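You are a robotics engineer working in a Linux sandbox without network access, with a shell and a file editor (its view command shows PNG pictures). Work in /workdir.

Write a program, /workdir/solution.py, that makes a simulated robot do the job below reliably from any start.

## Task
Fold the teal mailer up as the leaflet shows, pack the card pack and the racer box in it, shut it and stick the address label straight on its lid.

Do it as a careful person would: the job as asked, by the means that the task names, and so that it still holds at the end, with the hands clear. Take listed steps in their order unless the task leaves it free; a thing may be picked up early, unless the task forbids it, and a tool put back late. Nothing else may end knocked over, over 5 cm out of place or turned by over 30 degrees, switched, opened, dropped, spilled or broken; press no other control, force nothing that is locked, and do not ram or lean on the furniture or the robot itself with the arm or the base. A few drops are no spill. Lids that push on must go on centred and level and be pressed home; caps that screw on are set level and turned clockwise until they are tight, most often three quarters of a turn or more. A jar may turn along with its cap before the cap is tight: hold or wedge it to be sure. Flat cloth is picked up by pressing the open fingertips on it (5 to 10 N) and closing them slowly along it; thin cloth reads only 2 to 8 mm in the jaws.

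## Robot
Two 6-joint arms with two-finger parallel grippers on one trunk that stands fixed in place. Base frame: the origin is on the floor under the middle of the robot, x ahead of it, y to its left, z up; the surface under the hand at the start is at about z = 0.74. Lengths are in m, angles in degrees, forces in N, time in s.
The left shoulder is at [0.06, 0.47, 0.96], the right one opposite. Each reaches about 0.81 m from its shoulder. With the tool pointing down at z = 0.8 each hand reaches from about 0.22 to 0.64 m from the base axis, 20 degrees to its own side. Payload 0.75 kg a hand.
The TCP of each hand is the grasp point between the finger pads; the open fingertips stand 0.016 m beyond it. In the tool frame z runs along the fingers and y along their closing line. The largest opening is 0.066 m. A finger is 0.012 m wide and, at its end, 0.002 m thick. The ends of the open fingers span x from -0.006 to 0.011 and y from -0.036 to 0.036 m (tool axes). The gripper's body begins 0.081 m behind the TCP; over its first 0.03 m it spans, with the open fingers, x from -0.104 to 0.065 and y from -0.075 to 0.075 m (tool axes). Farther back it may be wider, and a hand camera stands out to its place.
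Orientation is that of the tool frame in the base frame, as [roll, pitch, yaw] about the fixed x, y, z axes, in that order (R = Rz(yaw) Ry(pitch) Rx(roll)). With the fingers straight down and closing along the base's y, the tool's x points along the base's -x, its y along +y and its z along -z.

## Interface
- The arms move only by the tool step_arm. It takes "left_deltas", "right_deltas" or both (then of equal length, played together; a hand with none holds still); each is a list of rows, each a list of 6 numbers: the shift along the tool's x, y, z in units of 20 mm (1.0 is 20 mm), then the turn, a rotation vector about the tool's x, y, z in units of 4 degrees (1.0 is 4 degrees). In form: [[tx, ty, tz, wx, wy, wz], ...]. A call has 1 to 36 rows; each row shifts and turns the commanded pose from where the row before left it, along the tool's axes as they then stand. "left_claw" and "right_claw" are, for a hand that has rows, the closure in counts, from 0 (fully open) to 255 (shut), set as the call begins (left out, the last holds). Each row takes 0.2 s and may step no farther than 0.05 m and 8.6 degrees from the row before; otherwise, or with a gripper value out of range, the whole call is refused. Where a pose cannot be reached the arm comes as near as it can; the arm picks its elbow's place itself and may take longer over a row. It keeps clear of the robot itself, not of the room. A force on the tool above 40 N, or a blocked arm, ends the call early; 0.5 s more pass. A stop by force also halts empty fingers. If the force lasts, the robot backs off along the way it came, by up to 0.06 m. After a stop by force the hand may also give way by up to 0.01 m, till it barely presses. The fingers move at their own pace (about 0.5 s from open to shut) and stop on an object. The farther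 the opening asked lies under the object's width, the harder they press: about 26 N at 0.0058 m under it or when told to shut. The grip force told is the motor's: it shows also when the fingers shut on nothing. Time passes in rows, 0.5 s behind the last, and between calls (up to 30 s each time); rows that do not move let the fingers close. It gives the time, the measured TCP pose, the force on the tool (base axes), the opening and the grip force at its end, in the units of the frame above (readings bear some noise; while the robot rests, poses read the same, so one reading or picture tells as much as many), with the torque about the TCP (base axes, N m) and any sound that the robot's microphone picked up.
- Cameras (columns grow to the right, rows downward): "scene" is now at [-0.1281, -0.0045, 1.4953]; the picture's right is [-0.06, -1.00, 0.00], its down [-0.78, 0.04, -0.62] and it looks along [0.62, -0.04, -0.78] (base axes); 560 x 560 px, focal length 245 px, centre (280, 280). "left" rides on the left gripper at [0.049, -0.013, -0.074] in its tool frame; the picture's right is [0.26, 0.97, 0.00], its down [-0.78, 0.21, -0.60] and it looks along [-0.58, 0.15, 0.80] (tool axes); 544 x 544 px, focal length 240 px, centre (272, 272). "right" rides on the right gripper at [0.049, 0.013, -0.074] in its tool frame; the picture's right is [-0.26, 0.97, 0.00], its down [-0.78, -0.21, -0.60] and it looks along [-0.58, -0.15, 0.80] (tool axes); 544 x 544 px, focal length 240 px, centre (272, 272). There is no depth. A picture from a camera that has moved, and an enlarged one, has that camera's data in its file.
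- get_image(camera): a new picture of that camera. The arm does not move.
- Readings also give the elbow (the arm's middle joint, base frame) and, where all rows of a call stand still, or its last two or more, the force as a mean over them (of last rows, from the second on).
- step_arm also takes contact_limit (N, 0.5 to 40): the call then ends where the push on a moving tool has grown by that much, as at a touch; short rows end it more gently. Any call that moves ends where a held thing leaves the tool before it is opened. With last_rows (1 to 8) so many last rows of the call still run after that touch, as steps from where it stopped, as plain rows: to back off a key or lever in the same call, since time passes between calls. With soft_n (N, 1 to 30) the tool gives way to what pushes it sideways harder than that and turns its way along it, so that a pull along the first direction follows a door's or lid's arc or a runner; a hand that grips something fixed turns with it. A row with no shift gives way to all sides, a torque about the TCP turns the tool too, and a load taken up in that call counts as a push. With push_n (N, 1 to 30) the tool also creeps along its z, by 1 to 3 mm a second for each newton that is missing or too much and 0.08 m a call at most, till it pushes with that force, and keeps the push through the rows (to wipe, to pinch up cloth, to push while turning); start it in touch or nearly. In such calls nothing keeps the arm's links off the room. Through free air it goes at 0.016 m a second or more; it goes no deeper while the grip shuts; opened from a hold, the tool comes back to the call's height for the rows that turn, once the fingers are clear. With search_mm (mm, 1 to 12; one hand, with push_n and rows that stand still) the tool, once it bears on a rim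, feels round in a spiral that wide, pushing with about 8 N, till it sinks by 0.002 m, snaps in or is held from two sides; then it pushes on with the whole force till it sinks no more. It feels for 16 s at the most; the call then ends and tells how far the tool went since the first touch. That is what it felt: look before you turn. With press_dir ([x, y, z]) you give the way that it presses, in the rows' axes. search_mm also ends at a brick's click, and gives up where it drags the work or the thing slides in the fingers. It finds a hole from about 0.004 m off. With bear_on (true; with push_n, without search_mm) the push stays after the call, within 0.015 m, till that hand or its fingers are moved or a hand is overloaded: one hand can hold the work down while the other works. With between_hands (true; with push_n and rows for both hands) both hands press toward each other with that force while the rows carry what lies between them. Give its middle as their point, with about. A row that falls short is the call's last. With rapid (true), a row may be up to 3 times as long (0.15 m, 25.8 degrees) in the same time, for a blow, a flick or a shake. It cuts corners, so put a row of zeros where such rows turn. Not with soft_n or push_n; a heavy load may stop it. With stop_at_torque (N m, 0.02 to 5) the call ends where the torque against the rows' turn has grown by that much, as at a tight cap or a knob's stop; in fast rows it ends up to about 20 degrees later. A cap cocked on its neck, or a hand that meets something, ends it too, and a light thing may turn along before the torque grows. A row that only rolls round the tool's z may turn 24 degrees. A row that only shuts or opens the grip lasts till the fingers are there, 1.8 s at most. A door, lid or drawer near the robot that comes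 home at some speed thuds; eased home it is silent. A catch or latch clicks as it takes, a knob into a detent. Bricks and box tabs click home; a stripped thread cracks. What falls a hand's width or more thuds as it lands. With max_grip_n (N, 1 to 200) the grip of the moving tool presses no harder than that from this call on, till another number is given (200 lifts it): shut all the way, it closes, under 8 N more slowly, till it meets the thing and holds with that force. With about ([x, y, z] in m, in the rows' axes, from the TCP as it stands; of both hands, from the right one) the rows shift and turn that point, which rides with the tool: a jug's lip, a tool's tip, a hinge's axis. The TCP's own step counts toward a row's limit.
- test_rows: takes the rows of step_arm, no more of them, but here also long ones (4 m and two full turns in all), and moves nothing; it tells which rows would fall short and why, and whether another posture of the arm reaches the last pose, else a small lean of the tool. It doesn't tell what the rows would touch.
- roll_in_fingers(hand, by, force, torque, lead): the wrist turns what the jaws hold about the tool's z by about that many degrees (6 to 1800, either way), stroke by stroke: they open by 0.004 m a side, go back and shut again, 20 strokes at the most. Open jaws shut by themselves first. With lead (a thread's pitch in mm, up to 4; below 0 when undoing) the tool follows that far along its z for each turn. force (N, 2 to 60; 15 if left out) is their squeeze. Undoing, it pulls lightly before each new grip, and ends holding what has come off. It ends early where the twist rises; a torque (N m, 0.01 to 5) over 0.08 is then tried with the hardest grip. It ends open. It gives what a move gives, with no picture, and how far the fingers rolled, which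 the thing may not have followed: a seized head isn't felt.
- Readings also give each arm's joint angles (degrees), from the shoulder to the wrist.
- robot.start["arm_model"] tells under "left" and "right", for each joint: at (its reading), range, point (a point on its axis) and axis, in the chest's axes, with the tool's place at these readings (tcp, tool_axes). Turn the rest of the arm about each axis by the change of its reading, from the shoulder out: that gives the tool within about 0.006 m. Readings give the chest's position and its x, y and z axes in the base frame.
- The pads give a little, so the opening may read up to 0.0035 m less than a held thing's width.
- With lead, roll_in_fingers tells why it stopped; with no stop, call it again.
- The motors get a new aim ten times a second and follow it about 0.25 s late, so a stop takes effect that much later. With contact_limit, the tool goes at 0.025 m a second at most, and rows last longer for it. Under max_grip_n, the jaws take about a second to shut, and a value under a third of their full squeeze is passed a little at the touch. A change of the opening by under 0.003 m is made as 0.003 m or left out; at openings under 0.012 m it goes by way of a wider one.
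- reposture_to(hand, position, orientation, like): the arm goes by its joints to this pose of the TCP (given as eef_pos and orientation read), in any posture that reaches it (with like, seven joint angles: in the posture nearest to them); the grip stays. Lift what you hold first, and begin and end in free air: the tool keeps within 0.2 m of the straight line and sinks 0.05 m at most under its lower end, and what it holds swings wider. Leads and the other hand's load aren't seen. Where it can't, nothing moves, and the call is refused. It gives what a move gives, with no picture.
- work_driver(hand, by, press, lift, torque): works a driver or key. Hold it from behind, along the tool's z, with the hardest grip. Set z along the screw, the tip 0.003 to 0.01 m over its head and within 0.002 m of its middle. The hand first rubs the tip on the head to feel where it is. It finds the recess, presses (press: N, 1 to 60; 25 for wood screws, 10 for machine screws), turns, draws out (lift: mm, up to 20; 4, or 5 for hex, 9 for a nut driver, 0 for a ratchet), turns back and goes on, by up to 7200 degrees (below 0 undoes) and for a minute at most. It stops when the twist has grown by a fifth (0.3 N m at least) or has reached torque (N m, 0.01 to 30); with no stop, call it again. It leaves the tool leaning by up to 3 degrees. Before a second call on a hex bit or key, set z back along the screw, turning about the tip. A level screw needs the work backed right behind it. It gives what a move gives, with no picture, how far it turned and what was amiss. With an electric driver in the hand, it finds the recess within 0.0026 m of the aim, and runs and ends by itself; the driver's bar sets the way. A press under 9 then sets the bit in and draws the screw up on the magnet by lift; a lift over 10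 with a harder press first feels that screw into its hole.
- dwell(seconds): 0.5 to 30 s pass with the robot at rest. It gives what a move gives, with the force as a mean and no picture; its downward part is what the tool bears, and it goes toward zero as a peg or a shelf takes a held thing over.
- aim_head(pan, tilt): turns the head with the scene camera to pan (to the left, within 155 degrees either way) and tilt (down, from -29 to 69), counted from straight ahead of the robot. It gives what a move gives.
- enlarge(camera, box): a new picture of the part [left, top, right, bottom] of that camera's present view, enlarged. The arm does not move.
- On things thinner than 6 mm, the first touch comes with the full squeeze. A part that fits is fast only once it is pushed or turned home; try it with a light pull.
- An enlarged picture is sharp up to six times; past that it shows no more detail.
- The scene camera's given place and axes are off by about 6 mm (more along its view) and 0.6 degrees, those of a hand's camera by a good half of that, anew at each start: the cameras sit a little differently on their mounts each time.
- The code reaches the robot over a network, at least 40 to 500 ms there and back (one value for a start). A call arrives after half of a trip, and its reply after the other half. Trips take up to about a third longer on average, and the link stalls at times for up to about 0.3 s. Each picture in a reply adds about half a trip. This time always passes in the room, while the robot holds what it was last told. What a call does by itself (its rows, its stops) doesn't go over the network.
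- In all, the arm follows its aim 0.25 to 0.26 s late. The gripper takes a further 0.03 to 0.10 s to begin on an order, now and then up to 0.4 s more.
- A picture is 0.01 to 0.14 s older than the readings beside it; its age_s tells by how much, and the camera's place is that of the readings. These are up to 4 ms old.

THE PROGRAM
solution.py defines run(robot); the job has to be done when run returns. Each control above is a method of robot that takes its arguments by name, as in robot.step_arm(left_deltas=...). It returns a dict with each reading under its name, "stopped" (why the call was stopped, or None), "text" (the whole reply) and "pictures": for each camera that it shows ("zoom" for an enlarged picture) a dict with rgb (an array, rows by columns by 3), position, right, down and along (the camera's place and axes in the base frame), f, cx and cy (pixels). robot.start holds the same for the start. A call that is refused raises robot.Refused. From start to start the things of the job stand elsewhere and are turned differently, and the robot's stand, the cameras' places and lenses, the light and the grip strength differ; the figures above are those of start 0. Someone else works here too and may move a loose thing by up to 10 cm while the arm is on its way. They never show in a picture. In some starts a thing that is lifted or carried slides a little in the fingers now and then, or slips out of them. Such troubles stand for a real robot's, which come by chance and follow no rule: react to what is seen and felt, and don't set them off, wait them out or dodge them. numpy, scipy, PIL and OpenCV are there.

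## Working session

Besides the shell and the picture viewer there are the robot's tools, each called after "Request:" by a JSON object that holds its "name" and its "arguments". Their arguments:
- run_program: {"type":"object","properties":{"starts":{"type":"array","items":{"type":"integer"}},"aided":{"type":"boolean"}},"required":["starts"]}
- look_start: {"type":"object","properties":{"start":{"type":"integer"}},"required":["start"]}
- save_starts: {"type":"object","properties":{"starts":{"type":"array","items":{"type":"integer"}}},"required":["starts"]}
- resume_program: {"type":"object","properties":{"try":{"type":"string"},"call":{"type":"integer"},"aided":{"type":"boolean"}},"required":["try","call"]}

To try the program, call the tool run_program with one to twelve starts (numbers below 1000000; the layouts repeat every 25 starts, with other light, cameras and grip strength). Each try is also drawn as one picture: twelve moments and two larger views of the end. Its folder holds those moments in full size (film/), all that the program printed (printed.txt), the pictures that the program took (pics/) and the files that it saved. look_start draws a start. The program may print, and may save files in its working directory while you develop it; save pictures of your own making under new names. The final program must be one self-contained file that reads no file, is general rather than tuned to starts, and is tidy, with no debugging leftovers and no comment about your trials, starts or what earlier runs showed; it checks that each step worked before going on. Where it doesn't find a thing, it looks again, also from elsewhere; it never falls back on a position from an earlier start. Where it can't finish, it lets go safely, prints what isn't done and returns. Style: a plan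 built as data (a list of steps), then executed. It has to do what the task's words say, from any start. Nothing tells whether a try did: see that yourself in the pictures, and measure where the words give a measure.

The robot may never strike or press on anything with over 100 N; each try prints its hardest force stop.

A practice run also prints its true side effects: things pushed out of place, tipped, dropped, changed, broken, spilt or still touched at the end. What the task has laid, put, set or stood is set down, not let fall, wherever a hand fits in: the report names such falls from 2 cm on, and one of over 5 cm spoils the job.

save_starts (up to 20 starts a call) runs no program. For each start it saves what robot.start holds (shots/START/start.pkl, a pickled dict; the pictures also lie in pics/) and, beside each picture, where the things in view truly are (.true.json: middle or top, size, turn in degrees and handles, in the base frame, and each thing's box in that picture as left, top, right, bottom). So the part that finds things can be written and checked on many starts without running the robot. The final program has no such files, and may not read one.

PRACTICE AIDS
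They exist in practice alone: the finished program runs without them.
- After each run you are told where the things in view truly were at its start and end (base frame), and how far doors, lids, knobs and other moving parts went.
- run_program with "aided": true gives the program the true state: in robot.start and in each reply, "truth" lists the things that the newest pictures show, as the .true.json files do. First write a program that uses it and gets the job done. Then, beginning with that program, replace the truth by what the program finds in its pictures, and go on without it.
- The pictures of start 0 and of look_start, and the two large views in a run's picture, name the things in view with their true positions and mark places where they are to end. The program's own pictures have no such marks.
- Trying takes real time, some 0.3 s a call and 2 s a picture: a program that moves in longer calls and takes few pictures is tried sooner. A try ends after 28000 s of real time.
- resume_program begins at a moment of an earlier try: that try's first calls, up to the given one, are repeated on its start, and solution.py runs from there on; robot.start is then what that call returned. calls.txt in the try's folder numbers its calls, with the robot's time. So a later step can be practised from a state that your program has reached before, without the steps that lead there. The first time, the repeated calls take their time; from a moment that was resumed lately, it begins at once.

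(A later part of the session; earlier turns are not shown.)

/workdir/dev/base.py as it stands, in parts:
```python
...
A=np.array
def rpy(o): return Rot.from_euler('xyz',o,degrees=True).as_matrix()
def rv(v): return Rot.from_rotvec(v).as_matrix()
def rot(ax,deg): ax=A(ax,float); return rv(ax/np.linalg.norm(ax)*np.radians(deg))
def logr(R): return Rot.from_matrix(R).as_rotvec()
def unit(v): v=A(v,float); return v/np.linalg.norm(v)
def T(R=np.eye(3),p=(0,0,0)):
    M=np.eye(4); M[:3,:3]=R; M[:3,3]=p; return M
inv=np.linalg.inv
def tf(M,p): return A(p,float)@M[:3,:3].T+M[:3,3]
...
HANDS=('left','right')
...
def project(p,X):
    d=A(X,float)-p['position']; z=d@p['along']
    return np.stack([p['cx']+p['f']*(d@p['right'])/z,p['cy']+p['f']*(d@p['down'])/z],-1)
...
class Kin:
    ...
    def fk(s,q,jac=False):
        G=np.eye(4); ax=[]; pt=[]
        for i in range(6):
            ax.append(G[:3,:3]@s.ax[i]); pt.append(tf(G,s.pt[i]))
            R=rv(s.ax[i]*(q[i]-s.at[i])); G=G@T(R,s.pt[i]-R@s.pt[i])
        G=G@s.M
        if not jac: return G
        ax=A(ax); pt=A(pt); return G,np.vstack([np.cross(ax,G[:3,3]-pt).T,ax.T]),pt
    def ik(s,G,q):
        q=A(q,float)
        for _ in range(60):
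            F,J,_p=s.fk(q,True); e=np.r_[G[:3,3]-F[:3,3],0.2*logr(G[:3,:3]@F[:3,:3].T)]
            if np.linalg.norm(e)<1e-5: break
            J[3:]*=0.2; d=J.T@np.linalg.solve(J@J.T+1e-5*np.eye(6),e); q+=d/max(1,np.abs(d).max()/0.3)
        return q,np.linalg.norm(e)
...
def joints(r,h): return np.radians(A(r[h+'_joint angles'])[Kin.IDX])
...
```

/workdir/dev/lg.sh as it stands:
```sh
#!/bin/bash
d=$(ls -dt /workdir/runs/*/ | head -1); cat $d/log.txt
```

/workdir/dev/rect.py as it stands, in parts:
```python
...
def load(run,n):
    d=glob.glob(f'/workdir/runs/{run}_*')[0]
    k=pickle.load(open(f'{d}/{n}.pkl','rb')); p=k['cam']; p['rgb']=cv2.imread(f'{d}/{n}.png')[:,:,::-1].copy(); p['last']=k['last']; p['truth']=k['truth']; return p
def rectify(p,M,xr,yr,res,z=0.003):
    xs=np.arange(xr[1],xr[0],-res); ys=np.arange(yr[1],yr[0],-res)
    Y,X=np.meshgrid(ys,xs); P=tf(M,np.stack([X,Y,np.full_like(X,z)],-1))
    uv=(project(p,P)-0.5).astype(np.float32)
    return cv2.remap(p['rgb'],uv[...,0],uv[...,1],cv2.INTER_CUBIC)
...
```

Request:
{"name": "run_program", "arguments": {"starts": [13,9], "aided": true}}

```text
start 13: the program ran to its end; ended at 266 s after 194 calls; force stops 0; side effects: none; picture: runs/009_start13/film.png
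truly, at the start (base frame, m): teal mailer middle [0.348, 0.0, 0.741], turned -90.0 degrees; card pack middle [0.345, 0.323, 0.758], turned -6.0 degrees; teal mailer inside top [0.352, 0.0, 0.743], turned -90.0 degrees; racer box middle [0.365, 0.452, 0.76], turned -13.0 degrees; address label middle [0.278, -0.348, 0.815], turned -99.0 degrees; teal mailer right outer wall middle [0.347, -0.126, 0.741], turned to -0.0 degrees (shut 90.0, open 0.0); teal mailer left inner wall middle [0.348, 0.197, 0.741], turned to 0.0 degrees (shut 90.0, open 0.0); teal mailer right wall top middle [0.347, -0.162, 0.741], turned to 0.0 degrees (shut 90.0, open 0.0); teal mailer right front ear middle [0.26, -0.115, 0.741], turned to -0.0 degrees (shut 90.0, open 0.0); teal mailer left wall top middle [0.348, 0.162, 0.741], turned to 0.0 degrees (shut 90.0, open 0.0); teal mailer right back ear middle [0.435, -0.115, 0.741], turned to 0.0 degrees (shut 90.0, open 0.0); teal mailer right inner wall middle [0.347, -0.197, 0.741], turned to 0.0 degrees (shut 90.0, open 0.0); teal mailer left outer wall middle [0.348, 0.126, 0.741], turned to -0.0 degrees (shut 90.0, open 0.0); teal mailer front wall middle [0.259, 0.0, 0.741], turned to 0.0 degrees (shut 90.0, open 0.0); teal mailer back wall middle [0.437, 0.0, 0.741], turned to -0.0 degrees (shut 90.0, open 0.0); teal mailer left back ear middle [0.436, 0.115, 0.741], turned to 0.0 degrees (shut 90.0, open 0.0)
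truly, at the end (base frame, m): teal mailer middle [0.348, 0.0, 0.741], turned -90.0 degrees; card pack middle [0.345, 0.323, 0.758], turned -6.0 degrees; teal mailer inside top [0.352, 0.0, 0.743], turned -90.0 degrees; racer box middle [0.365, 0.452, 0.76], turned -13.0 degrees; address label middle [0.278, -0.348, 0.815], turned -99.0 degrees; label feeder middle [0.319, -0.355, 0.777], turned -99.0 degrees; order board middle [0.355, 0.392, 0.744], turned -9.0 degrees; teal mailer right inner wall middle [0.347, -0.197, 0.741], turned to 0.0 degrees (shut 90.0, open 0.0); teal mailer left inner wall middle [0.348, 0.197, 0.741], turned to 0.0 degrees (shut 90.0, open 0.0); teal mailer right wall top middle [0.347, -0.162, 0.741], turned to 0.0 degrees (shut 90.0, open 0.0); teal mailer left wall top middle [0.348, 0.162, 0.741], turned to 0.0 degrees (shut 90.0, open 0.0); teal mailer right outer wall middle [0.347, -0.126, 0.741], turned to -0.0 degrees (shut 90.0, open 0.0); teal mailer left outer wall middle [0.348, 0.126, 0.741], turned to -0.0 degrees (shut 90.0, open 0.0); teal mailer right front ear middle [0.26, -0.115, 0.741], turned to -0.0 degrees (shut 90.0, open 0.0); teal mailer left front ear middle [0.26, 0.115, 0.741], turned to -0.0 degrees (shut 90.0, open 0.0); teal mailer right back ear middle [0.435, -0.115, 0.741], turned to 0.0 degrees (shut 90.0, open 0.0)
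truly, parts that move: teal mailer right outer wall turns from 90 (shut) to 0 (open) degrees: -0 at the start, -0 to -0 on the way, -0 at the end; teal mailer left inner wall turns from 90 (shut) to 0 (open) degrees: 0 at the start, 0 to 0 on the way, 0 at the end; teal mailer right wall top turns from 90 (shut) to 0 (open) degrees: 0 at the start, 0 to 0 on the way, 0 at the end; teal mailer right front ear turns from 90 (shut) to 0 (open) degrees: -0 at the start, -0 to -0 on the way, -0 at the end; teal mailer left wall top turns from 90 (shut) to 0 (open) degrees: 0 at the start, 0 to 0 on the way, 0 at the end; teal mailer right back ear turns from 90 (shut) to 0 (open) degrees: 0 at the start, 0 to 0 on the way, 0 at the end; teal mailer right inner wall turns from 90 (shut) to 0 (open) degrees: 0 at the start, 0 to 0 on the way, 0 at the end; teal mailer left outer wall turns from 90 (shut) to 0 (open) degrees: -0 at the start, -0 to -0 on the way, -0 at the end

start 9: the program ran to its end; ended at 294 s after 194 calls; force stops 0; side effects: none; picture: runs/009_start9/film.png
truly, at the start (base frame, m): teal mailer middle [0.361, -0.038, 0.741], turned -110.0 degrees; card pack middle [0.446, 0.418, 0.758], turned 175.0 degrees; teal mailer inside top [0.365, -0.04, 0.743], turned -110.0 degrees; racer box middle [0.428, 0.289, 0.76], turned 168.0 degrees; address label middle [0.364, -0.408, 0.815], turned -118.0 degrees; teal mailer right back ear middle [0.405, -0.176, 0.741], turned to 0.0 degrees (shut 90.0, open 0.0); teal mailer back wall middle [0.445, -0.068, 0.741], turned to -0.0 degrees (shut 90.0, open 0.0); teal mailer right outer wall middle [0.318, -0.157, 0.741], turned to -0.0 degrees (shut 90.0, open 0.0); teal mailer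 right wall top middle [0.306, -0.191, 0.741], turned to 0.0 degrees (shut 90.0, open 0.0); teal mailer right lid wing middle [0.491, -0.198, 0.741], turned to 0.0 degrees (shut 90.0, open 0.0); teal mailer lid middle [0.527, -0.098, 0.741], turned to -0.0 degrees (shut 90.0, open 0.0); teal mailer right inner wall middle [0.294, -0.224, 0.741], turned to 0.0 degrees (shut 90.0, open 0.0); teal mailer right front ear middle [0.24, -0.117, 0.741], turned to -0.0 degrees (shut 90.0, open 0.0); teal mailer front wall middle [0.278, -0.008, 0.741], turned to 0.0 degrees (shut 90.0, open 0.0); teal mailer left back ear middle [0.483, 0.04, 0.741], turned to 0.0 degrees (shut 90.0, open 0.0); teal mailer tuck flap middle [0.606, -0.126, 0.741], turned to -0.0 degrees (shut 90.0, open 0.0)
truly, at the end (base frame, m): teal mailer middle [0.361, -0.038, 0.741], turned -110.0 degrees; card pack middle [0.446, 0.418, 0.758], turned 175.0 degrees; teal mailer inside top [0.365, -0.04, 0.743], turned -110.0 degrees; racer box middle [0.428, 0.289, 0.76], turned 168.0 degrees; address label middle [0.364, -0.408, 0.815], turned -118.0 degrees; label feeder middle [0.401, -0.427, 0.777], turned -118.0 degrees; order board middle [0.436, 0.348, 0.744], turned 172.0 degrees; teal mailer right inner wall middle [0.294, -0.224, 0.741], turned to 0.0 degrees (shut 90.0, open 0.0); teal mailer right wall top middle [0.306, -0.191, 0.741], turned to 0.0 degrees (shut 90.0, open 0.0); teal mailer right outer wall middle [0.318, -0.157, 0.741], turned to -0.0 degrees (shut 90.0, open 0.0); teal mailer right back ear middle [0.405, -0.176, 0.741], turned to 0.0 degrees (shut 90.0, open 0.0); teal mailer right lid wing middle [0.491, -0.198, 0.741], turned to 0.0 degrees (shut 90.0, open 0.0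); teal mailer left inner wall middle [0.428, 0.147, 0.741], turned to 0.0 degrees (shut 90.0, open 0.0); teal mailer right front ear middle [0.24, -0.117, 0.741], turned to -0.0 degrees (shut 90.0, open 0.0); teal mailer left front ear middle [0.318, 0.1, 0.741], turned to -0.0 degrees (shut 90.0, open 0.0); teal mailer left wall top middle [0.416, 0.114, 0.741], turned to 0.0 degrees (shut 90.0, open 0.0)
truly, parts that move: teal mailer right back ear turns from 90 (shut) to 0 (open) degrees: 0 at the start, 0 to 0 on the way, 0 at the end; teal mailer back wall turns from 90 (shut) to 0 (open) degrees: -0 at the start, -0 to -0 on the way, -0 at the end; teal mailer right outer wall turns from 90 (shut) to 0 (open) degrees: -0 at the start, -0 to -0 on the way, -0 at the end; teal mailer right wall top turns from 90 (shut) to 0 (open) degrees: 0 at the start, 0 to 0 on the way, 0 at the end; teal mailer right lid wing turns from 90 (shut) to 0 (open) degrees: 0 at the start, 0 to 0 on the way, 0 at the end; teal mailer lid turns from 90 (shut) to 0 (open) degrees: -0 at the start, -0 to -0 on the way, -0 at the end; teal mailer right inner wall turns from 90 (shut) to 0 (open) degrees: 0 at the start, 0 to 0 on the way, 0 at the end; teal mailer right front ear turns from 90 (shut) to 0 (open) degrees: -0 at the start, -0 to -0 on the way, -0 at the end
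```

```bash
cd /workdir/dev; ./lg.sh | cut -c1-220; ls ../runs
```

```text
003_start5
004_start13
005_start13
006_start13
007_start13
008_start13
009_start13
009_start9
```

```bash
cd /workdir/dev; cat > k2.py <<'E'
from base import *
import matplotlib
E
python3 k2.py 2>&1 | tail -1; cat > k2.py <<'E'
from base import *
for run in ['009_start13','009_start9']:
  D,am=pickle.load(open(f'../runs/{run}/D.pkl','rb'))
  for h in HANDS:
    K=Kin(am[h],A([0,0,0.96])); E=[];TAU=[];DQ=[];Q=[];prev=None;tags=[]
    for d in D:
        if d['h']!=h: continue
        L=d['last']; q0=joints(L,h); G=T(rpy(L[h+'_orientation']),L[h+'_eef_pos'])
        q,_=K.ik(G,q0); qc,_=K.ik(d['cmd'],q0); F,J,_=K.fk(q,True)
        tau=-J.T@np.r_[L[h+'_mean force'],L[h+'_ft_torque']]
        if prev is not None: E.append(np.degrees(qc-q)); TAU.append(tau); DQ.append(np.degrees(q-prev)); Q.append(q); tags.append(d['tag'])
        prev=q
    E,TAU,DQ=A(E),A(TAU),A(DQ); tags=A(tags)
    print(run,h)
    for j in range(6):
        k=np.polyfit(E[:,j],TAU[:,j],1); res=np.std(np.polyval(k,E[:,j])-TAU[:,j])
        out=f' j{j} Kp={k[0]*57.3:6.1f} Nm/rad off={k[1]:5.2f} res={res:.2f}'
        for t in('pose','small'):
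          for sg in(1,-1):
            m=(DQ[:,j]*sg>0.15)&(tags==t); out+=f' | {t}{sg:+d} {E[m,j].mean():5.2f}±{E[m,j].std():.2f} t{TAU[m,j].mean():5.2f}±{TAU[m,j].std():.2f}'
        print(out)
E
python3 k2.py
```

```text
ModuleNotFoundError: No module named 'matplotlib'
009_start13 left
 j0 Kp=   3.1 Nm/rad off= 0.19 res=0.71 | pose+1 -0.06±0.13 t-0.05±0.38 | pose-1 -0.11±0.13 t 0.09±0.78 | small+1 -0.01±0.09 t-0.04±0.24 | small-1 -0.16±0.09 t 0.09±0.64
 j1 Kp= -29.0 Nm/rad off=-0.91 res=1.21 | pose+1 -0.14±0.29 t-0.92±1.30 | pose-1 -1.31±0.65 t-0.20±0.87 | small+1 -0.07±0.34 t-0.90±1.31 | small-1 -1.83±0.34 t 0.46±0.50
 j2 Kp= 215.7 Nm/rad off=-2.63 res=2.76 | pose+1  0.82±0.27 t 2.72±2.53 | pose-1  0.50±0.63 t-2.88±2.18 | small+1  1.04±0.39 t 3.42±1.06 | small-1  0.26±0.47 t-3.65±0.94
 j3 Kp=   4.2 Nm/rad off=-0.05 res=0.20 | pose+1  0.44±0.23 t-0.04±0.26 | pose-1  0.34±0.26 t-0.05±0.16 | small+1  0.42±0.18 t-0.01±0.20 | small-1  0.46±0.47 t 0.02±0.20
 j4 Kp=-113.6 Nm/rad off=-0.93 res=2.52 | pose+1 -0.29±0.36 t-1.52±2.27 | pose-1 -0.47±0.37 t 1.27±2.48 | small+1 -0.22±0.36 t-2.17±1.99 | small-1 -0.61±0.29 t 1.48±2.02
 j5 Kp=  -0.8 Nm/rad off=-0.00 res=0.03 | pose+1 -0.34±0.28 t-0.00±0.04 | pose-1 -0.37±0.31 t-0.00±0.04 | small+1 -0.14±0.10 t 0.00±0.04 | small-1 -0.46±0.32 t 0.01±0.03
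009_start13 right
 j0 Kp=  96.8 Nm/rad off= 0.09 res=0.58 | pose+1  0.03±0.13 t 0.16±0.78 | pose-1 -0.01±0.10 t 0.18±0.53 | small+1  0.12±0.08 t 0.27±0.67 | small-1 -0.12±0.07 t 0.07±0.28
 j1 Kp= -19.9 Nm/rad off=-1.00 res=1.24 | pose+1 -0.12±0.58 t-1.10±1.26 | pose-1 -1.31±0.56 t-0.36±0.84 | small+1  0.01±0.46 t-1.30±0.61 | small-1 -1.65±0.38 t 0.18±1.31
 j2 Kp=  75.8 Nm/rad off=-1.11 res=3.35 | pose+1  0.68±0.35 t 2.54±2.57 | pose-1  0.85±1.21 t-3.69±1.17 | small+1  0.91±0.38 t 3.55±0.98 | small-1  0.38±0.76 t-3.21±1.03
 j3 Kp=  16.6 Nm/rad off=-0.02 res=0.15 | pose+1  0.03±0.15 t 0.04±0.11 | pose-1 -0.04±0.36 t-0.07±0.19 | small+1  0.18±0.21 t 0.12±0.16 | small-1 -0.12±0.23 t-0.09±0.12
 j4 Kp=  -9.0 Nm/rad off=-0.12 res=2.78 | pose+1 -0.46±0.55 t-1.51±2.78 | pose-1 -0.40±0.27 t 1.54±2.25 | small+1 -0.31±0.43 t-1.98±1.47 | small-1 -0.55±0.31 t 2.83±1.33
 j5 Kp=  -0.1 Nm/rad off= 0.00 res=0.05 | pose+1  0.28±0.18 t 0.04±0.03 | pose-1 -0.40±0.15 t 0.02±0.04 | small+1  0.02±0.30 t-0.02±0.04 | small-1 -0.34±0.24 t 0.00±0.05
009_start9 left
 j0 Kp=  84.6 Nm/rad off=-0.17 res=0.74 | pose+1  0.07±0.13 t 0.20±0.85 | pose-1 -0.09±0.08 t-0.28±0.78 | small+1  0.07±0.10 t 0.09±0.79 | small-1 -0.09±0.05 t-0.47±0.70
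 j1 Kp=  -9.0 Nm/rad off=-0.78 res=1.21 | pose+1 -0.22±0.44 t-0.71±1.13 | pose-1 -1.26±0.80 t-0.84±0.90 | small+1 -0.03±0.77 t-0.71±1.17 | small-1 -1.49±0.50 t-0.99±1.09
 j2 Kp=  52.9 Nm/rad off=-0.65 res=2.83 | pose+1  0.34±0.75 t 2.52±2.28 | pose-1  0.58±0.87 t-2.32±2.09 | small+1  0.72±0.69 t 2.68±0.89 | small-1  0.00±1.10 t-2.87±1.30
 j3 Kp=   1.4 Nm/rad off=-0.00 res=0.13 | pose+1  0.40±0.25 t 0.03±0.15 | pose-1 -0.03±0.17 t-0.05±0.08 | small+1  0.43±0.28 t 0.04±0.13 | small-1  0.07±0.44 t-0.01±0.13
 j4 Kp= -26.5 Nm/rad off=-0.36 res=2.50 | pose+1 -0.23±0.57 t-2.04±1.76 | pose-1 -0.07±0.51 t 2.02±1.90 | small+1 -0.07±0.65 t-2.08±1.57 | small-1 -0.25±0.50 t 1.75±1.43
 j5 Kp=  -0.7 Nm/rad off= 0.00 res=0.05 | pose+1  0.15±0.27 t-0.01±0.07 | pose-1 -0.15±0.28 t-0.01±0.05 | small+1  0.06±0.54 t-0.01±0.03 | small-1 -0.23±0.25 t 0.02±0.04
009_start9 right
 j0 Kp=  50.6 Nm/rad off=-0.07 res=0.57 | pose+1  0.15±0.12 t-0.09±0.53 | pose-1  0.02±0.06 t-0.02±0.65 | small+1  0.20±0.08 t 0.38±0.50 | small-1 -0.08±0.10 t-0.17±0.37
 j1 Kp=  16.6 Nm/rad off=-0.56 res=0.79 | pose+1  0.22±0.53 t-0.78±0.48 | pose-1 -1.12±0.17 t-0.91±0.42 | small+1  0.40±0.14 t-0.53±0.85 | small-1 -1.14±0.10 t-0.73±0.52
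 j2 Kp= 298.1 Nm/rad off=-1.26 res=1.81 | pose+1  0.48±0.26 t 2.62±0.66 | pose-1  0.01±0.22 t-2.76±1.48 | small+1  0.55±0.14 t 2.53±0.84 | small-1 -0.15±0.31 t-2.86±0.77
 j3 Kp=   1.9 Nm/rad off=-0.02 res=0.15 | pose+1  0.26±0.23 t 0.05±0.13 | pose-1  0.16±0.27 t-0.02±0.09 | small+1  0.40±0.42 t 0.02±0.13 | small-1  0.04±0.31 t-0.06±0.19
 j4 Kp=-131.0 Nm/rad off=-0.64 res=1.85 | pose+1 -0.21±0.26 t-0.70±2.22 | pose-1 -0.34±0.24 t 0.41±1.94 | small+1 -0.03±0.21 t-1.57±1.16 | small-1 -0.42±0.18 t 1.33±1.18
 j5 Kp=  -1.0 Nm/rad off=-0.01 res=0.06 | pose+1  0.26±0.23 t 0.03±0.05 | pose-1 -0.20±0.16 t-0.04±0.06 | small+1  0.02±0.34 t-0.03±0.06 | small-1 -0.25±0.41 t 0.01±0.05
```

```bash
cd /workdir/dev; cat > k3.py <<'E'
from base import *
for run,h in [('009_start13','left'),('009_start9','right')]:
    D,am=pickle.load(open(f'../runs/{run}/D.pkl','rb'))
    K=Kin(am[h],A([0,0,0.96])); prev=None;n=0
    for d in D:
        if d['h']!=h: continue
        L=d['last']; q0=joints(L,h); G=T(rpy(L[h+'_orientation']),L[h+'_eef_pos'])
        q,_=K.ik(G,q0); qc,_=K.ik(d['cmd'],q0); n+=1
        if prev is not None and (n<10 or d['tag']=='pose') and n<50: print(d['tag'][0],np.degrees(q).round(0),''.join('+' if x>0.003 else '-' if x<-0.003 else '0' for x in q-prev),np.degrees(qc-q).round(2),((G-d['cmd'])[:3,3]*1000).round(1))
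        prev=q
E
python3 k3.py
```

```text
s [ 33.  60.  50.  34.  97. -24.] 00+00- [-0.05 -1.03  1.11  0.19 -0.4  -0.45] [ 0.7 -0.2 -4.6]
s [ 33.  60.  51.  34.  96. -24.] 00++-- [ 0.09 -1.3   1.11  0.3  -0.38 -0.35] [ 1.2  1.3 -7.2]
p [56. 43. 61.  8. 66. 90.] +-+--+ [-0.08 -0.04  0.29  0.42 -0.34 -0.3 ] [0.5 0.2 0.9]
s [58. 44. 61.  8. 66. 91.] ++--0+ [-0.13 -0.03  0.13  0.52 -0.02  0.03] [ 0.5 -0.2  0.2]
s [57. 45. 59.  9. 66. 90.] -+-+-- [-0.06 -0.05  0.31  0.67 -0.84 -0.53] [0.2 2.1 0.4]
p [ 63.  62.  40. -29.  84.  43.] ++--+- [ 0.14 -0.67  1.97  0.16 -1.13  0.4 ] [ 3.  -1.2  3.6]
s [ 63.  63.  39. -29.  85.  42.] 0+-0+0 [ 0.22 -0.33  0.83  0.23 -0.53  0.48] [2.8 1.  1.3]
s [ 63.  63.  37. -29.  86.  42.] 0+-0+0 [-0.11 -0.75  1.56  0.13 -0.77  0.39] [ 0.4 -2.   0.6]
p [ 40.  22. 108.  54.  42. -75.] --++-- [-0.21 -1.05  0.57  0.43  0.4  -0.66] [ 1.4 -1.4 -6.3]
p [48. 39. 81. 17. 67. 31.] ++--++ [ 0.03  0.21  0.04  0.28  0.02 -0.24] [1.3 0.2 1.7]
p [ 63.  53.  54. -12.  69.  58.] ++--++ [-0.33 -0.09  0.17  0.38 -0.29 -0.26] [-1.9 -0.9  0.2]
p [58. 44. 70.  0. 54. 93.] --++-+ [-0.2  -1.92  1.21  0.91 -0.89 -0.52] [ -0.1   1.1 -13. ]
p [ 58.  53.  40.  -5.  83. -32.] -+--+- [ 0.08 -0.56  1.06  0.28 -0.7  -0.37] [ 1.9  0.3 -0.1]
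p [ 34.  61.  37.  28.  87. -28.] -+-+++ [ 0.01 -0.27  1.04  0.5  -0.45 -0.56] [2.3 0.3 1.7]
p [ 56.  44.  69.  -2.  74. -36.] +-+--- [-0.18 -1.74  0.89  0.31 -0.39 -0.27] [ -0.8   0.2 -11.1]
p [ 52.  45.  66.  11.  74. -55.] -+-++- [-0.15 -0.25  0.63  0.59 -0.43 -0.83] [ 1.1 -0.5  0.4]
p [ 49.  41.  75.  -1.  66. -60.] --+--- [-0.29 -1.7   0.94  0.13 -0.64 -0.46] [ -2.1  -0.8 -10.6]
p [ 60.  34.  98. -17.  23. -41.] +-+--+ [-0.12 -1.48  0.61  1.13 -0.57 -1.03] [  0.    1.7 -10.8]
p [40. 41. 80. 53. 52. 23.] -+-+++ [-0.2  -0.17  0.69  0.46 -0.23 -0.53] [ 0.3 -2.2  1.3]
p [53. 45. 71. -5. 80. 37.] ++--++ [ 0.09 -0.02  0.49  0.12 -0.46 -0.05] [ 1.6 -0.2  2.1]
p [ 56.  49.  54. -10.  74. -17.] ++---- [-0.06 -0.2   0.56  0.42 -0.94 -0.51] [0.3 1.4 1. ]
p [ 41.  43.  65.   7.  71. -11.] --++-+ [ 0.08 -1.77  1.04  0.24 -0.4  -0.14] [  1.4   0.8 -11.5]
s [ 36.  32.  88.  10.  52. -26.] +0+0-0 [ 0.2   0.26  0.8  -0.07 -0.5   0.19] [3.8 1.2 6. ]
s [ 36.  33.  88.  11.  53. -28.] -+-++- [-0.04  0.56 -0.34 -0.03  0.12  0.06] [-0.5  0.1  3.2]
p [39. 34. 81. 25. 64. 58.] ++-+++ [ 0.12 -1.34  0.49  0.39 -0.38 -0.12] [ 0.6 -1.9 -9.7]
s [41. 33. 83. 24. 61. 61.] +-+--+ [ 0.05 -1.24  0.55  0.02 -0.32 -0.04] [ 0.2 -0.2 -8.1]
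s [41. 31. 86. 24. 56. 61.] 0-++-0 [ 0.16 -1.21  0.46 -0.08 -0.28  0.26] [ 0.6 -0.7 -8.1]
p [54. 31. 84. -0. 65. 50.] +0--+- [ 0.11  0.26  0.09 -0.02 -0.17 -0.07] [ 0.9 -0.2  2.6]
s [53. 31. 84. -0. 65. 49.] 00+0-- [-0.2  -0.01  0.42  0.47 -0.11 -0.53] [1.1 1.7 1.9]
s [53. 31. 84.  1. 65. 49.] 000+0- [ 0.11  0.67 -0.58  0.61  0.37 -0.19] [ 1.8 -2.4  2.8]
p [ 58.  27. 102. -38.  18.  30.] +-+--- [-0.14 -1.05  0.23  0.65 -0.17 -0.57] [-0.7 -0.2 -8.3]
p [ 62.  45.  70. -24.  65.   7.] ++-++- [ 0.29  0.48 -0.35  0.34  0.05 -0.18] [ 2.9 -2.3  3.2]
p [45. 41. 68.  5. 72. 79.] --++++ [ 0.12 -1.47  0.75  0.22 -0.35  0.37] [ 1.2 -1.3 -9.8]
p [ 55.  48.  54.   3.  68. -34.] ++---- [ 0.11  0.21  0.24  0.56 -0.44 -0.15] [ 2.3 -1.7  3.2]
p [51. 30. 99. -6. 43. 34.] --+--+ [ 0.02 -1.2   0.71  0.16 -0.43  0.06] [ 0.6 -0.3 -6.6]
p [ 52.  25. 110. -15.  28.  17.] +-+--- [ 0.19 -1.02  0.59  0.08 -0.52 -0.  ] [ 1.5 -1.4 -5.7]
p [45. 50. 52.  3. 88. 45.] -+-+++ [ 0.06  0.35 -0.    0.29  0.03  0.34] [ 1.7 -0.6  3.1]
p [54. 31. 93.  2. 47. 32.] +-+--- [ 0.08 -1.    0.36  0.22 -0.21 -0.21] [ 0.5 -1.4 -6.8]
p [ 50.  37.  87.  14.  32. -78.] -+-+-- [-0.05  0.49 -0.11  0.7  -0.31 -0.24] [ 0.  -0.8  3.5]
p [ 38.  43.  72.   9.  82. -76.] -+--++ [ 0.01  0.43 -0.    0.04 -0.09  0.2 ] [0.7 0.3 3.5]
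p [ 53.  33.  83. -18.  76. -10.] +-+--+ [ 0.15 -0.89 -0.16  0.07  0.31  0.43] [ 0.2 -2.  -7.8]
p [ 49.  42.  73. -11.  62. -34.] -+-+-- [-0.09  0.34  0.09  0.29 -0.42  0.02] [ 0.1 -0.1  3.7]
p [ 42.  32.  88.  34.  52. -21.] --++-+ [-0.01 -1.19  0.55  0.45 -0.43  0.03] [-0.2 -0.7 -8.3]
p [ 34.  47.  67.  34.  77. -37.] -+-++- [ 0.04  0.53 -0.14  0.13  0.07 -0.33] [ 1.  -0.2  3.8]
```

```bash
cd /workdir/dev; cat > vis0.py <<'E'
from rect import *
from scipy.ndimage import map_coordinates
from scipy.optimize import least_squares
TH=0.003
HALF=[(-122,11),(-122,90),(-120.5,90),(-118.5,116),(-104.5,141),(-63,141),(-59.5,138),(-59.5,93),None,(-58,96),(-58,158),(-54,158),(-51.5,228),(-42,228),None,(-18,228),(18,228),None,(42,228),(51.5,228),(54,158),(58,158),(58,96),None,
(59.5,93),(59.5,138),(63,141),(104.5,141),(118.5,116),(120.5,90),None,(124,83),(126,93),(131,104),(139,114),(152,126),(169.5,137),(205.5,137),(225,83),None,(233,77),(272,77),(281,75),(287,69),(290.5,61),(291,55),(291,0)]
def segs(H):
    S=[(a,b) for a,b in zip(H,H[1:]) if a is not None and b is not None]
    return S
def samples(H,sp=4):
    P=[];N=[];I=[]
    for i,(a,b) in enumerate(segs(H)):
        a=A(a,float);b=A(b,float);L=np.linalg.norm(b-a)
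        if L<6: continue
        d=(b-a)/L; n=A([-d[1],d[0]])
        for s in np.linspace(2,L-2,max(1,int(L/sp))):
            for sg in(1,-1): P.append([*((a+d*s)*[1,sg]/1000),TH]); N.append([*(n*[1,sg]),0]); I.append(i)
    return A(P),A(N),A(I)
def camT(p): 
    U,_,V=np.linalg.svd(np.column_stack([p['right'],p['down'],p['along']])); return T(U@V,p['position'])
def proj(p,C,X):
    d=tf(inv(C),X); return d[...,:2]/np.maximum(d[...,2:],1e-3)*p['f']+[p['cx'],p['cy']]
def chroma(p):
    r=p['rgb'].astype(np.float32); return cv2.GaussianBlur(np.minimum(r[...,1],r[...,2]*1.3)*0.5+r[...,2]*0.5-r[...,0],(0,0),0.6)
def edges(p,ch,C,P,N,rng):
    u=proj(p,C,P); t=proj(p,C,P+np.cross([0,0,1],N)*1e-3)-u; o=proj(p,C,P+N*1e-3)-u
    n=np.column_stack([t[:,1],-t[:,0]]); n/=np.linalg.norm(n,axis=1)[:,None]+1e-12; n*=np.sign((n*o).sum(1))[:,None]
    s=np.arange(-rng-3,rng+3.1,0.5); uv=u[:,None]+n[:,None]*s[None,:,None]
    v=map_coordinates(ch,[uv[...,1]-0.5,uv[...,0]-0.5],order=1,cval=np.nan)
    lum=map_coordinates(p['rgb'][...,1].astype(np.float32),[uv[...,1]-0.5,uv[...,0]-0.5],order=1,cval=np.nan)
    ins,out=v[:,:-12],v[:,12:]; mid=(ins+out)/2
    sc=np.nan_to_num(v[:,4:-8]-v[:,8:-4],nan=-1e3)*(np.nan_to_num(ins-out)>20)*(np.nan_to_num(out/np.maximum(ins,1))<0.45)*(np.nan_to_num(lum[:,12:]/(lum[:,:-12]+1))>0.6)
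    sc=sc*(1-0.3*np.abs(s[6:-6])/rng)
    k=sc.argmax(1); r=np.arange(len(k)); ok=(sc[r,k]>8)&(tf(inv(C),P)[:,2]>0.02)
    w=np.stack([v[r,k+j] for j in range(13)],1); f=(w-w[:,-1:])/(w[:,:1]-w[:,-1:]+1e-6)
    d=s[k]+(np.clip(f,0,1).sum(1)-0.5)*0.5
    return ok&np.isfinite(d),u+n*d[:,None],n
def fit(p,C,P,N,rngs=(30,20,12,6,4,3)):
    ch=chroma(p)
    for rng in rngs:
        ok,e,n=edges(p,ch,C,P,N,rng)
        f=lambda x:((proj(p,C@T(rv(x[3:]),x[:3]),P[ok])-e[ok])*n[ok]).sum(1)
        r=least_squares(f,np.zeros(6),loss='cauchy',f_scale=max(0.4,rng/6),x_scale=[.01,.01,.01,.05,.05,.05]); C=C@T(rv(r.x[3:]),r.x[:3])
    return C,ok,e,n,r.fun
E
cat > c1.py <<'E'
from vis0 import *
import glob
P,N,I=samples(HALF); obs=[]
for run in ['009_start13','009_start9']:
  for n in ['whole']+[f'{h}{i:02d}' for h in HANDS for i in range(22)]:
    k=pickle.load(open(f'../runs/{run}/{n}.pkl','rb')); p=k['cam']; p['rgb']=cv2.imread(f'../runs/{run}/{n}.png')[:,:,::-1]
    if n=='whole':
        m=k['truth']['teal mailer']; d=A(k['truth']['lid']['centre'] if 'lid' in k['truth'] else k['truth']['back wall']['centre'])-m['centre']; M=T(rot([0,0,1],np.degrees(np.arctan2(d[1],d[0]))),[*m['centre'][:2],0.74])
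    C0=inv(M)@camT(p); C,ok,e,nn,res=fit(p,C0,P,N)
    obs.append(dict(run=run,n=n,p={a:b for a,b in p.items() if a!='rgb'},C=C,C0=C0,ok=ok,e=e,nn=nn,last=k['last'],M=M))
    D=inv(C0)@C
    if n=='whole' or n[-1] in '05': print(run[-7:],n,ok.sum(),np.median(np.abs(res)).round(2),((C-C0)[:3,3]*1000).round(1),np.degrees(logr(D[:3,:3])).round(2))
pickle.dump(obs,open('obs.pkl','wb'))
E
time python3 c1.py
```

```text
Traceback (most recent call last):
  File "/workdir/dev/c1.py", line 8, in <module>
    m=k['truth']['teal mailer']; d=A(k['truth']['lid']['centre'] if 'lid' in k['truth'] else k['truth']['back wall']['centre'])-m['centre']; M=T(rot([0,0,1],np.degrees(np.arctan2(d[1],d[0]))),[*m['centre'][:2],0.74])
                                                                                             ~~~~~~~~~~^^^^^^^^^^^^^
KeyError: 'back wall'

real	0m0.527s
user	0m0.606s
sys	0m0.054s
```

```bash
cd /workdir/dev; python3 - <<'E'
s=open('c1.py').read()
a=s.index("d=A(k['truth']"); b=s.index("\n",a)
s=s[:a]+"M=T(rot([0,0,1],m['yaw']+90),[*m['centre'][:2],0.74])"+s[b:]
open('c1.py','w').write(s)
E
time python3 c1.py
```

```text
start13 whole 390 0.28 [-2.8  3.6  2.7] [ 0.6  -0.15 -0.04]
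start13 left00 172 0.35 [-3.   1.3 -2.6] [-0.7  -0.4  -0.59]
start13 left05 138 0.12 [-0.4  0.9 -5.9] [ 0.05  0.1  -0.58]
start13 left10 111 0.1 [ 1.3  7.  -3.8] [-0.83  0.23 -0.39]
start13 left15 179 0.3 [ 0.8  4.5 -5. ] [-0.56  0.1  -0.43]
start13 left20 179 0.31 [ 1.3  2.6 -5. ] [-0.66  0.18 -0.59]
start13 right00 160 0.16 [ 3.1 -3.5  1.4] [-0.63  2.05  3.6 ]
start13 right05 111 0.18 [ 2.7 -0.6 -0.1] [-0.07  0.64  3.61]
start13 right10 119 0.21 [ 1.3 -3.4  2. ] [ 3.21 -1.86  1.79]
start13 right15 159 0.16 [ 2.9 -1.6  2.3] [2.87 0.46 3.14]
start13 right20 113 0.22 [ 1.  -3.4 -3. ] [1.85 0.07 3.2 ]
_start9 whole 366 0.28 [-1.1  4.3 -5.2] [ 0.43  0.43 -0.03]
_start9 left00 211 0.29 [ 2.5  8.2 -2.2] [ 0.47 -0.2   1.63]
_start9 left05 164 0.24 [ 1.9 -3.7  0.1] [ 0.37 -1.44  0.69]
_start9 left10 132 0.15 [ 6.4 -1.2  0.6] [ 0.9  -0.7   0.69]
_start9 left15 158 0.27 [ 4.3  5.5 -1.5] [ 0.89 -0.52  1.38]
_start9 left20 155 0.11 [7.  5.7 1.5] [1.27 0.   1.34]
_start9 right00 156 0.29 [-2.6  0.3 -2.1] [ 0.98  0.28 -2.64]
_start9 right05 158 0.18 [-3.2 -0.1 -3.5] [-1.66  0.65 -1.93]
_start9 right10 157 0.27 [-2.2  3.8 -1.7] [-0.06 -0.21 -2.69]
_start9 right15 148 0.16 [-3.4 -2.5 -3. ] [ 0.88  0.64 -2.38]
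_start9 right20 153 0.14 [-4.5  0.7 -3.3] [ 0.21  0.31 -2.81]
real	0m4.528s
user	0m4.443s
sys	0m0.202s
```

```bash
cd /workdir/dev; cat > c2.py <<'E'
from vis0 import *
obs=pickle.load(open('obs.pkl','rb'))
P,N,I=samples(HALF); S=segs(HALF)
# per-segment linear offset
U=np.zeros(len(P))
for i,(a,b) in enumerate(S):
    m=I==i; a=A(a,float);b=A(b,float); q=P[m,:2]*1000; q[:,1]=np.abs(q[:,1]); U[m]=((q-a)@(b-a))/((b-a)@(b-a))
off=np.zeros((len(S),2))
for it in range(25):
    PP=P+N*(off[I,0]*(1-U)+off[I,1]*U)[:,None]/1000
    R=[[] for _ in S]
    for o in obs:
        ok,e,n,p=o['ok'],o['e'],o['nn'],o['p']
        f=lambda x:((proj(p,o['C']@T(rv(x[3:]),x[:3]),PP[ok])-e[ok])*n[ok]).sum(1)
        r=least_squares(f,np.zeros(6),loss='cauchy',f_scale=0.4,x_scale=[.01,.01,.01,.05,.05,.05],max_nfev=4); o['C']=o['C']@T(rv(r.x[3:]),r.x[:3])
        g=((proj(p,o['C'],PP+N*1e-3)-proj(p,o['C'],PP))*n).sum(1)[ok]
        for i,u,rr,gg in zip(I[ok],U[ok],r.fun,g): R[i].append((u,rr,gg))
    tot=[]
    for i,r in enumerate(R):
        if len(r)<20: continue
        r=A(r); w=1/(1+(r[:,1]/0.4)**2); J=np.column_stack([1-r[:,0],r[:,0]])*r[:,2:3]; tot+=list(np.abs(r[:,1]))
        off[i]+=1.3*np.linalg.solve(J.T@(J*w[:,None])+np.array([[1,-1],[-1,1]])*2+0.1*np.eye(2),-J.T@(w*r[:,1]))
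print(np.median(tot))
for (a,b),o in zip(S,off):
    a=A(a,float);b=A(b,float);d=unit(b-a);n=A([-d[1],d[0]])
    if np.linalg.norm(b-a)>=6: print((a+n*o[0]).round(1),(b+n*o[1]).round(1),end=';  ')
print()
for o in obs:
    if o['n']=='whole' or o['n'] in('left00','right00'):
        p=dict(o['p']); C=o['C']; p.update(position=C[:3,3],right=C[:3,0],down=C[:3,1],along=C[:3,2],rgb=cv2.imread(f"../runs/{o['run']}/{o['n']}.png"))
        if o['n']!='whole': continue
        im=rectify(p,np.eye(4),(-0.13,0.3),(-0.24,0.24),0.0002).astype(float)[...,1]
        xs=np.arange(0.3,-0.13,-0.0002)*1000; ys=np.arange(0.24,-0.24,-0.0002)*1000
        def dip(c,v,x0):
            m=np.abs(c-x0)<7; b=np.polyval(np.polyfit(c[m][[0,1,2,-3,-2,-1]],v[m][[0,1,2,-3,-2,-1]],1),c[m])-v[m]; b=np.maximum(b-b.max()*0.3,0); return round((b*c[m]).sum()/b.sum(),2)
        px=im[:,np.abs(ys)<65].mean(1); py=im[(np.abs(xs)<14)].mean(0); pw=im[(xs>150)&(xs<205)].mean(0)
        print([dip(xs,px,x) for x in(-56.5,56.5,121.4,231.4)],[dip(ys,py,y) for y in(-161.6,-93.3,93.3,161.6)],[dip(ys,pw,y) for y in(-82,82)])
pickle.dump(obs,open('obs2.pkl','wb'))
E
time python3 c2.py
```

```text
0.07475595857682196
[-121.5   11. ] [-121.5   90. ];  [-119.5   89.9] [-117.8  115.9];  [-118.5  116. ] [-104.4  140.9];  [-104.5  142.3] [-63.  142.2];  [-60.4 138. ] [-59.9  93. ];  [-57.9  96. ] [-57.9 158. ];  [-53.9 158. ] [-50.8 228. ];  [-51.5 228.1] [-42.  228.2];  [-18.  228.1] [ 18.  228.2];  [ 42.  228.2] [ 51.5 227.9];  [ 50.8 228. ] [ 53.9 158. ];  [ 57.9 158. ] [57.5 96. ];  [60.2 93. ] [ 60.6 138. ];  [ 63.  142.2] [104.5 142.2];  [104.3 140.9] [118.3 115.9];  [117.6 115.9] [119.4  89.9];  [125.1  82.8] [126.4  92.9];  [126.4  92.8] [131.5 103.8];  [131.5 103.6] [139.4 113.7];  [139.3 113.6] [152.4 125.5];  [152.3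 125.5] [169.4 137.1];  [169.5 137.8] [205.5 137.9];  [205.4 137. ] [224.5  82.8];  [233.   77.3] [272.   77.2];  [272.   76.9] [280.8  74. ];  [279.7  73.7] [286.3  68.3];  [285.7  68.5] [289.7  60.7];  [289.4  60.9] [289.9  54.9];  [290.2  55. ] [290.2   0. ];  
[np.float64(-56.84), np.float64(56.01), np.float64(120.72), np.float64(230.29)] [np.float64(-161.45), np.float64(-93.48), np.float64(94.21), np.float64(161.43)] [np.float64(-81.75), np.float64(81.93)]
[np.float64(-57.1), np.float64(55.93), np.float64(120.66), np.float64(230.18)] [np.float64(-160.39), np.float64(-93.63), np.float64(93.73), np.float64(161.53)] [np.float64(-81.74), np.float64(81.67)]
real	0m6.235s
user	0m5.758s
sys	0m0.719s
```

```bash
cd /workdir/dev; python3 - <<'E'
s=open('vis0.py').read()
a=s.index('HALF=['); b=s.index('def segs')
s=s[:a]+"""HALF=[(-121.4,11),(-121.4,90),None,(-119.6,90),(-117.8,116.3),(-103.8,142.5),(-63,142.5),(-60.4,138.3),(-60,93),None,(-57.8,96),(-57.9,158),(-54,158),(-50.9,228.7),(-42,228.7),None,(-18,228.7),(18,228.7),None,(42,228.7),(50.9,228.7),(54,158),(57.9,158),(57.8,96),None,
(60,93),(60.4,138.3),(63,142.5),(103.8,142.5),(117.8,116.3),(119.6,90),None,(125.8,83),(127.1,93),(132.2,104),(140.1,114),(153.1,125.8),(171,138.2),(206.1,138.2),(225.5,83),None,(234,77.4),(273,77.4),(281.3,74.3),(287.1,68.6),(290.7,61),(291.3,55),(291.3,0)]
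"""+s[b:]
open('vis0.py','w').write(s)
E
python3 c1.py >/dev/null; cat > c3.py <<'E'
from vis0 import *
obs=pickle.load(open('obs.pkl','rb'))
def gravity(K,q):
    F,J,pt=K.fk(q,True); ax=J[3:].T
    coms=[((pt[1]+pt[2])/2,0.8,1),((pt[2]+pt[3])/2,0.45,2),((pt[3]+pt[4])/2,0.4,3),((pt[4]+pt[5])/2,0.15,4),(tf(F,[-0.012,0,-0.1]),0.7,5)]
    return A([sum(np.cross(c-pt[j],[0,0,-9.8*m])@ax[j] for c,m,l in coms if l>=j) for j in range(6)])
for run in ['009_start13','009_start9']:
  D,am=pickle.load(open(f'../runs/{run}/D.pkl','rb'))
  for h in HANDS:
    K=Kin(am[h],A([0,0,0.96])); O=[o for o in obs if o['run']==run and o['n'].startswith(h)]
    DD=[d for d in D if d['h']==h]
    for i,o in enumerate(O):
        L=o['last']; o['G']=T(rpy(L[h+'_orientation']),L[h+'_eef_pos']); o['q']=K.ik(o['G'],joints(L,h))[0]; o['X']=inv(o['G'])@camT(o['p']); o['g']=gravity(K,o['q'])
        o['s']=np.sign(o['q']-joints(DD[3*i-1]['last'],h)) if i else np.zeros(6)
    X=O[0]['X']; M=O[0]['M']
    print(run,h,'X spread',np.std([o['X'][:3,3] for o in O],0)*1000,X[:3,3])
    tipc=tf(inv(X),[0,0,0.016])
    def res(x,mode):
        out=[]
        for o in O:
            dq=x[:6]+(x[18:24]*o['g'] if mode>0 else 0)+(x[24:30]*o['s'] if mode>1 else 0)
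            C=inv(M@T(rv([0,0,x[12]]),[x[13],x[14],x[15]]))@K.fk(o['q']+dq)@X@T(rv(x[6:9]),x[9:12])
            out.append(np.r_[(tf(C,tipc)-tf(o['C'],tipc))*1000,np.degrees(logr(C[:3,:3]@o['C'][:3,:3].T))*2])
        return A(out)
    for mode in range(3):
        sig=np.r_[[0.05]*6,[0.01]*3,[0.004]*3,0.01,0.001,0.001,0.0005,1,1,[0.02]*6,[0.01]*6]
        r=least_squares(lambda x:np.r_[res(x,mode).ravel(),x/sig*0.5],np.zeros(30),x_scale=sig,loss='soft_l1'); R=res(r.x,mode); x=r.x
        print(' mode',mode,'rms',np.sqrt((R**2).mean(0)).round(2),'dq',np.degrees(x[:6]).round(2),'cam',np.degrees(x[6:9]).round(2),(x[9:12]*1000).round(1),*(['g',np.degrees(x[18:24]).round(2)] if mode else []),*(['bl',np.degrees(x[24:30]).round(2)] if mode>1 else []))
E
time python3 c3.py
```

```text
009_start13 left X spread [0.2296 0.1673 0.1217] [ 0.0487 -0.0132 -0.074 ]
 mode 0 rms [0.2  0.31 0.61 0.23 0.26 0.14] dq [-0.24 -0.33  0.57  0.55 -0.63 -0.09] cam [-0.09  0.08  0.03] [ 1.6 -4.1  1.2]
 mode 1 rms [0.19 0.29 0.59 0.24 0.26 0.14] dq [-0.23 -0.37  0.83  0.54 -0.62 -0.09] cam [-0.09  0.09  0.04] [ 1.6 -3.9  0.8] g [ 0.    0.01 -0.1  -0.25 -0.12 -0.24]
 mode 2 rms [0.18 0.24 0.59 0.24 0.25 0.16] dq [-0.23 -0.34  0.84  0.53 -0.58 -0.08] cam [-0.1   0.08  0.03] [ 1.6 -3.9  1. ] g [ 0.    0.01 -0.1  -0.17 -0.04 -0.28] bl [0.02 0.02 0.03 0.03 0.03 0.01]
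009_start13 right X spread [0.2065 0.4135 0.3118] [ 0.0492  0.0132 -0.0735]
 mode 0 rms [0.31 0.66 0.55 0.39 0.26 0.38] dq [-0.7  -0.11 -0.41  3.49 -0.46  0.25] cam [ 0.23 -0.07  0.02] [-3.   1.9  3.9]
 mode 1 rms [0.31 0.67 0.46 0.34 0.31 0.37] dq [-0.67  0.37 -0.38  3.47 -0.44  0.27] cam [ 0.26 -0.06  0.04] [-3.   2.4  3.1] g [ 0.   -0.03 -0.06 -0.36 -0.35 -0.14]
 mode 2 rms [0.32 0.65 0.4  0.34 0.3  0.37] dq [-0.68  0.5  -0.74  3.46 -0.43  0.29] cam [ 0.24 -0.05  0.05] [-3.   2.2  3.2] g [ 0.   -0.05  0.05 -0.18 -0.32 -0.11] bl [-0.01  0.05  0.05  0.01  0.03  0.  ]
009_start9 left X spread [0.2065 0.1514 0.2024] [ 0.0483 -0.0127 -0.0741]
 mode 0 rms [0.28 0.27 0.4  0.2  0.18 0.19] dq [-0.5  -0.2   0.38  0.64  0.45 -1.62] cam [ 0.03 -0.08  0.03] [-0.5  3.   4.1]
 mode 1 rms [0.27 0.25 0.38 0.2  0.18 0.18] dq [-0.5  -0.23  0.88  0.64  0.52 -1.61] cam [ 0.02 -0.09  0.02] [-0.5  3.2  3.8] g [ 0.    0.01 -0.16 -0.08 -0.1   0.08]
 mode 2 rms [0.25 0.25 0.36 0.21 0.18 0.18] dq [-0.49 -0.23  0.75  0.64  0.54 -1.61] cam [ 0.03 -0.09  0.02] [-0.5  3.1  3.9] g [-0.    0.02 -0.14 -0.15 -0.11  0.13] bl [ 0.    0.01  0.04 -0.03  0.02 -0.01]
009_start9 right X spread [0.1817 0.2861 0.1409] [ 0.0484  0.0125 -0.0733]
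 mode 0 rms [0.24 0.28 0.43 0.3  0.1  0.16] dq [ 0.43  0.31 -0.53 -1.61  1.11 -0.88] cam [-0.17  0.07 -0.02] [ 1.5 -2.5  0.2]
 mode 1 rms [0.23 0.28 0.41 0.28 0.12 0.15] dq [ 0.44  0.31 -0.36 -1.63  1.13 -0.88] cam [-0.17  0.07 -0.02] [ 1.4 -2.4 -0. ] g [-0.    0.01 -0.07 -0.25  0.01 -0.28]
 mode 2 rms [0.22 0.27 0.41 0.28 0.14 0.15] dq [ 0.45  0.21 -0.36 -1.63  1.12 -0.87] cam [-0.16  0.07 -0.02] [ 1.4 -2.4 -0.1] g [ 0.    0.02 -0.08 -0.3  -0.02 -0.29] bl [-0.01 -0.02 -0.01 -0.03 -0.01  0.02]
real	0m13.746s
user	0m13.876s
sys	0m0.048s
```

```bash
cd /workdir/dev; cat > k4.py <<'E'
from base import *
for run in ['009_start13','009_start9']:
  D,am=pickle.load(open(f'../runs/{run}/D.pkl','rb'))
  for h in HANDS:
    K=Kin(am[h],A([0,0,0.96])); S=[]
    for d in D:
        if d['h']!=h: continue
        L=d['last']; q0=joints(L,h); G=T(rpy(L[h+'_orientation']),L[h+'_eef_pos'])
        q,_=K.ik(G,q0); qc,_=K.ik(d['cmd'],q0); F,J,_=K.fk(q,True)
        S.append((J,qc-q,A(L[h+'_mean force']),A(L[h+'_ft_torque']),d['tag'],q))
    for w in [0,0.02,0.05,0.1,0.2,1]:
        X=[];Y=[]
        for a,b in zip(S,S[1:]):
            if b[4]!='small' or b[5][2]<0.9: continue
            f=lambda J,e:-(np.linalg.pinv((J*A([1,1,1,w,w,w])[:,None]).T,1e-9) if w in(0,1) else np.linalg.solve(J@J.T+np.diag([0,0,0,1,1,1])*(1/w)**2*0.01,J))[:3]*e
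            X.append(f(b[0],b[1])-f(a[0],a[1])); Y.append(b[2]-a[2])
        X=np.vstack(X);Y=np.concatenate(Y); k=np.linalg.lstsq(X,Y,rcond=None)[0]
        print(run[-2:],h,w,k.round(0),np.std(X@k-Y).round(2),np.std(Y).round(2))
E
python3 k4.py
```

```text
13 left 0 [     34.     137.     511.     108.     152. -107579.] 4.75 8.06
13 left 0.02 [  10.  143.  498.    2.  148. -806.] 4.72 8.06
13 left 0.05 [  -3.  155.  463.  -37.  168. -196.] 4.56 8.06
13 left 0.1 [-21. 183. 361. -70. 210. -88.] 4.16 8.06
13 left 0.2 [  8. 198. 191. 131. 154.  -2.] 3.63 8.06
13 left 1 [ 26. 158. 105.  24. -19.  -5.] 3.15 8.06
13 right 0 [     87.      97.     656.     285.     324. -424233.] 4.48 8.79
13 right 0.02 [  80.  102.  636.  272.  342. -716.] 4.53 8.79
13 right 0.05 [  77.  116.  574.  222.  353. -143.] 4.47 8.79
13 right 0.1 [ 73. 152. 415. 184. 347. -71.] 4.37 8.79
13 right 0.2 [ 85. 183. 209. 352. 116. -64.] 4.27 8.79
13 right 1 [ 34. 152. 128. -42. -70. -63.] 3.7 8.79
t9 left 0 [  239.   100.   604.   298.   447. -9781.] 3.48 9.24
t9 left 0.02 [ 244.  103.  593.  215.  450. -837.] 3.44 9.24
t9 left 0.05 [ 205.  119.  533.  133.  457. -119.] 3.32 9.24
t9 left 0.1 [108. 160. 363.  33. 417. -15.] 3.26 9.24
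t9 left 0.2 [ 64. 199. 145.  25. 140.  20.] 3.45 9.24
t9 left 1 [117. 161.  95. -27. -94.  15.] 2.81 9.24
t9 right 0 [    117.     134.     446.     185.     224. -163987.] 3.19 5.79
t9 right 0.02 [119. 137. 441. 117. 233.  80.] 3.17 5.79
t9 right 0.05 [109. 149. 415.  62. 265. -11.] 2.99 5.79
t9 right 0.1 [ 80. 173. 325.  20. 304. -12.] 2.6 5.79
t9 right 0.2 [ 56. 177. 183.  60. 147.   8.] 2.26 5.79
t9 right 1 [ 54. 141. 126.   3. -38.  -1.] 2.04 5.79
```

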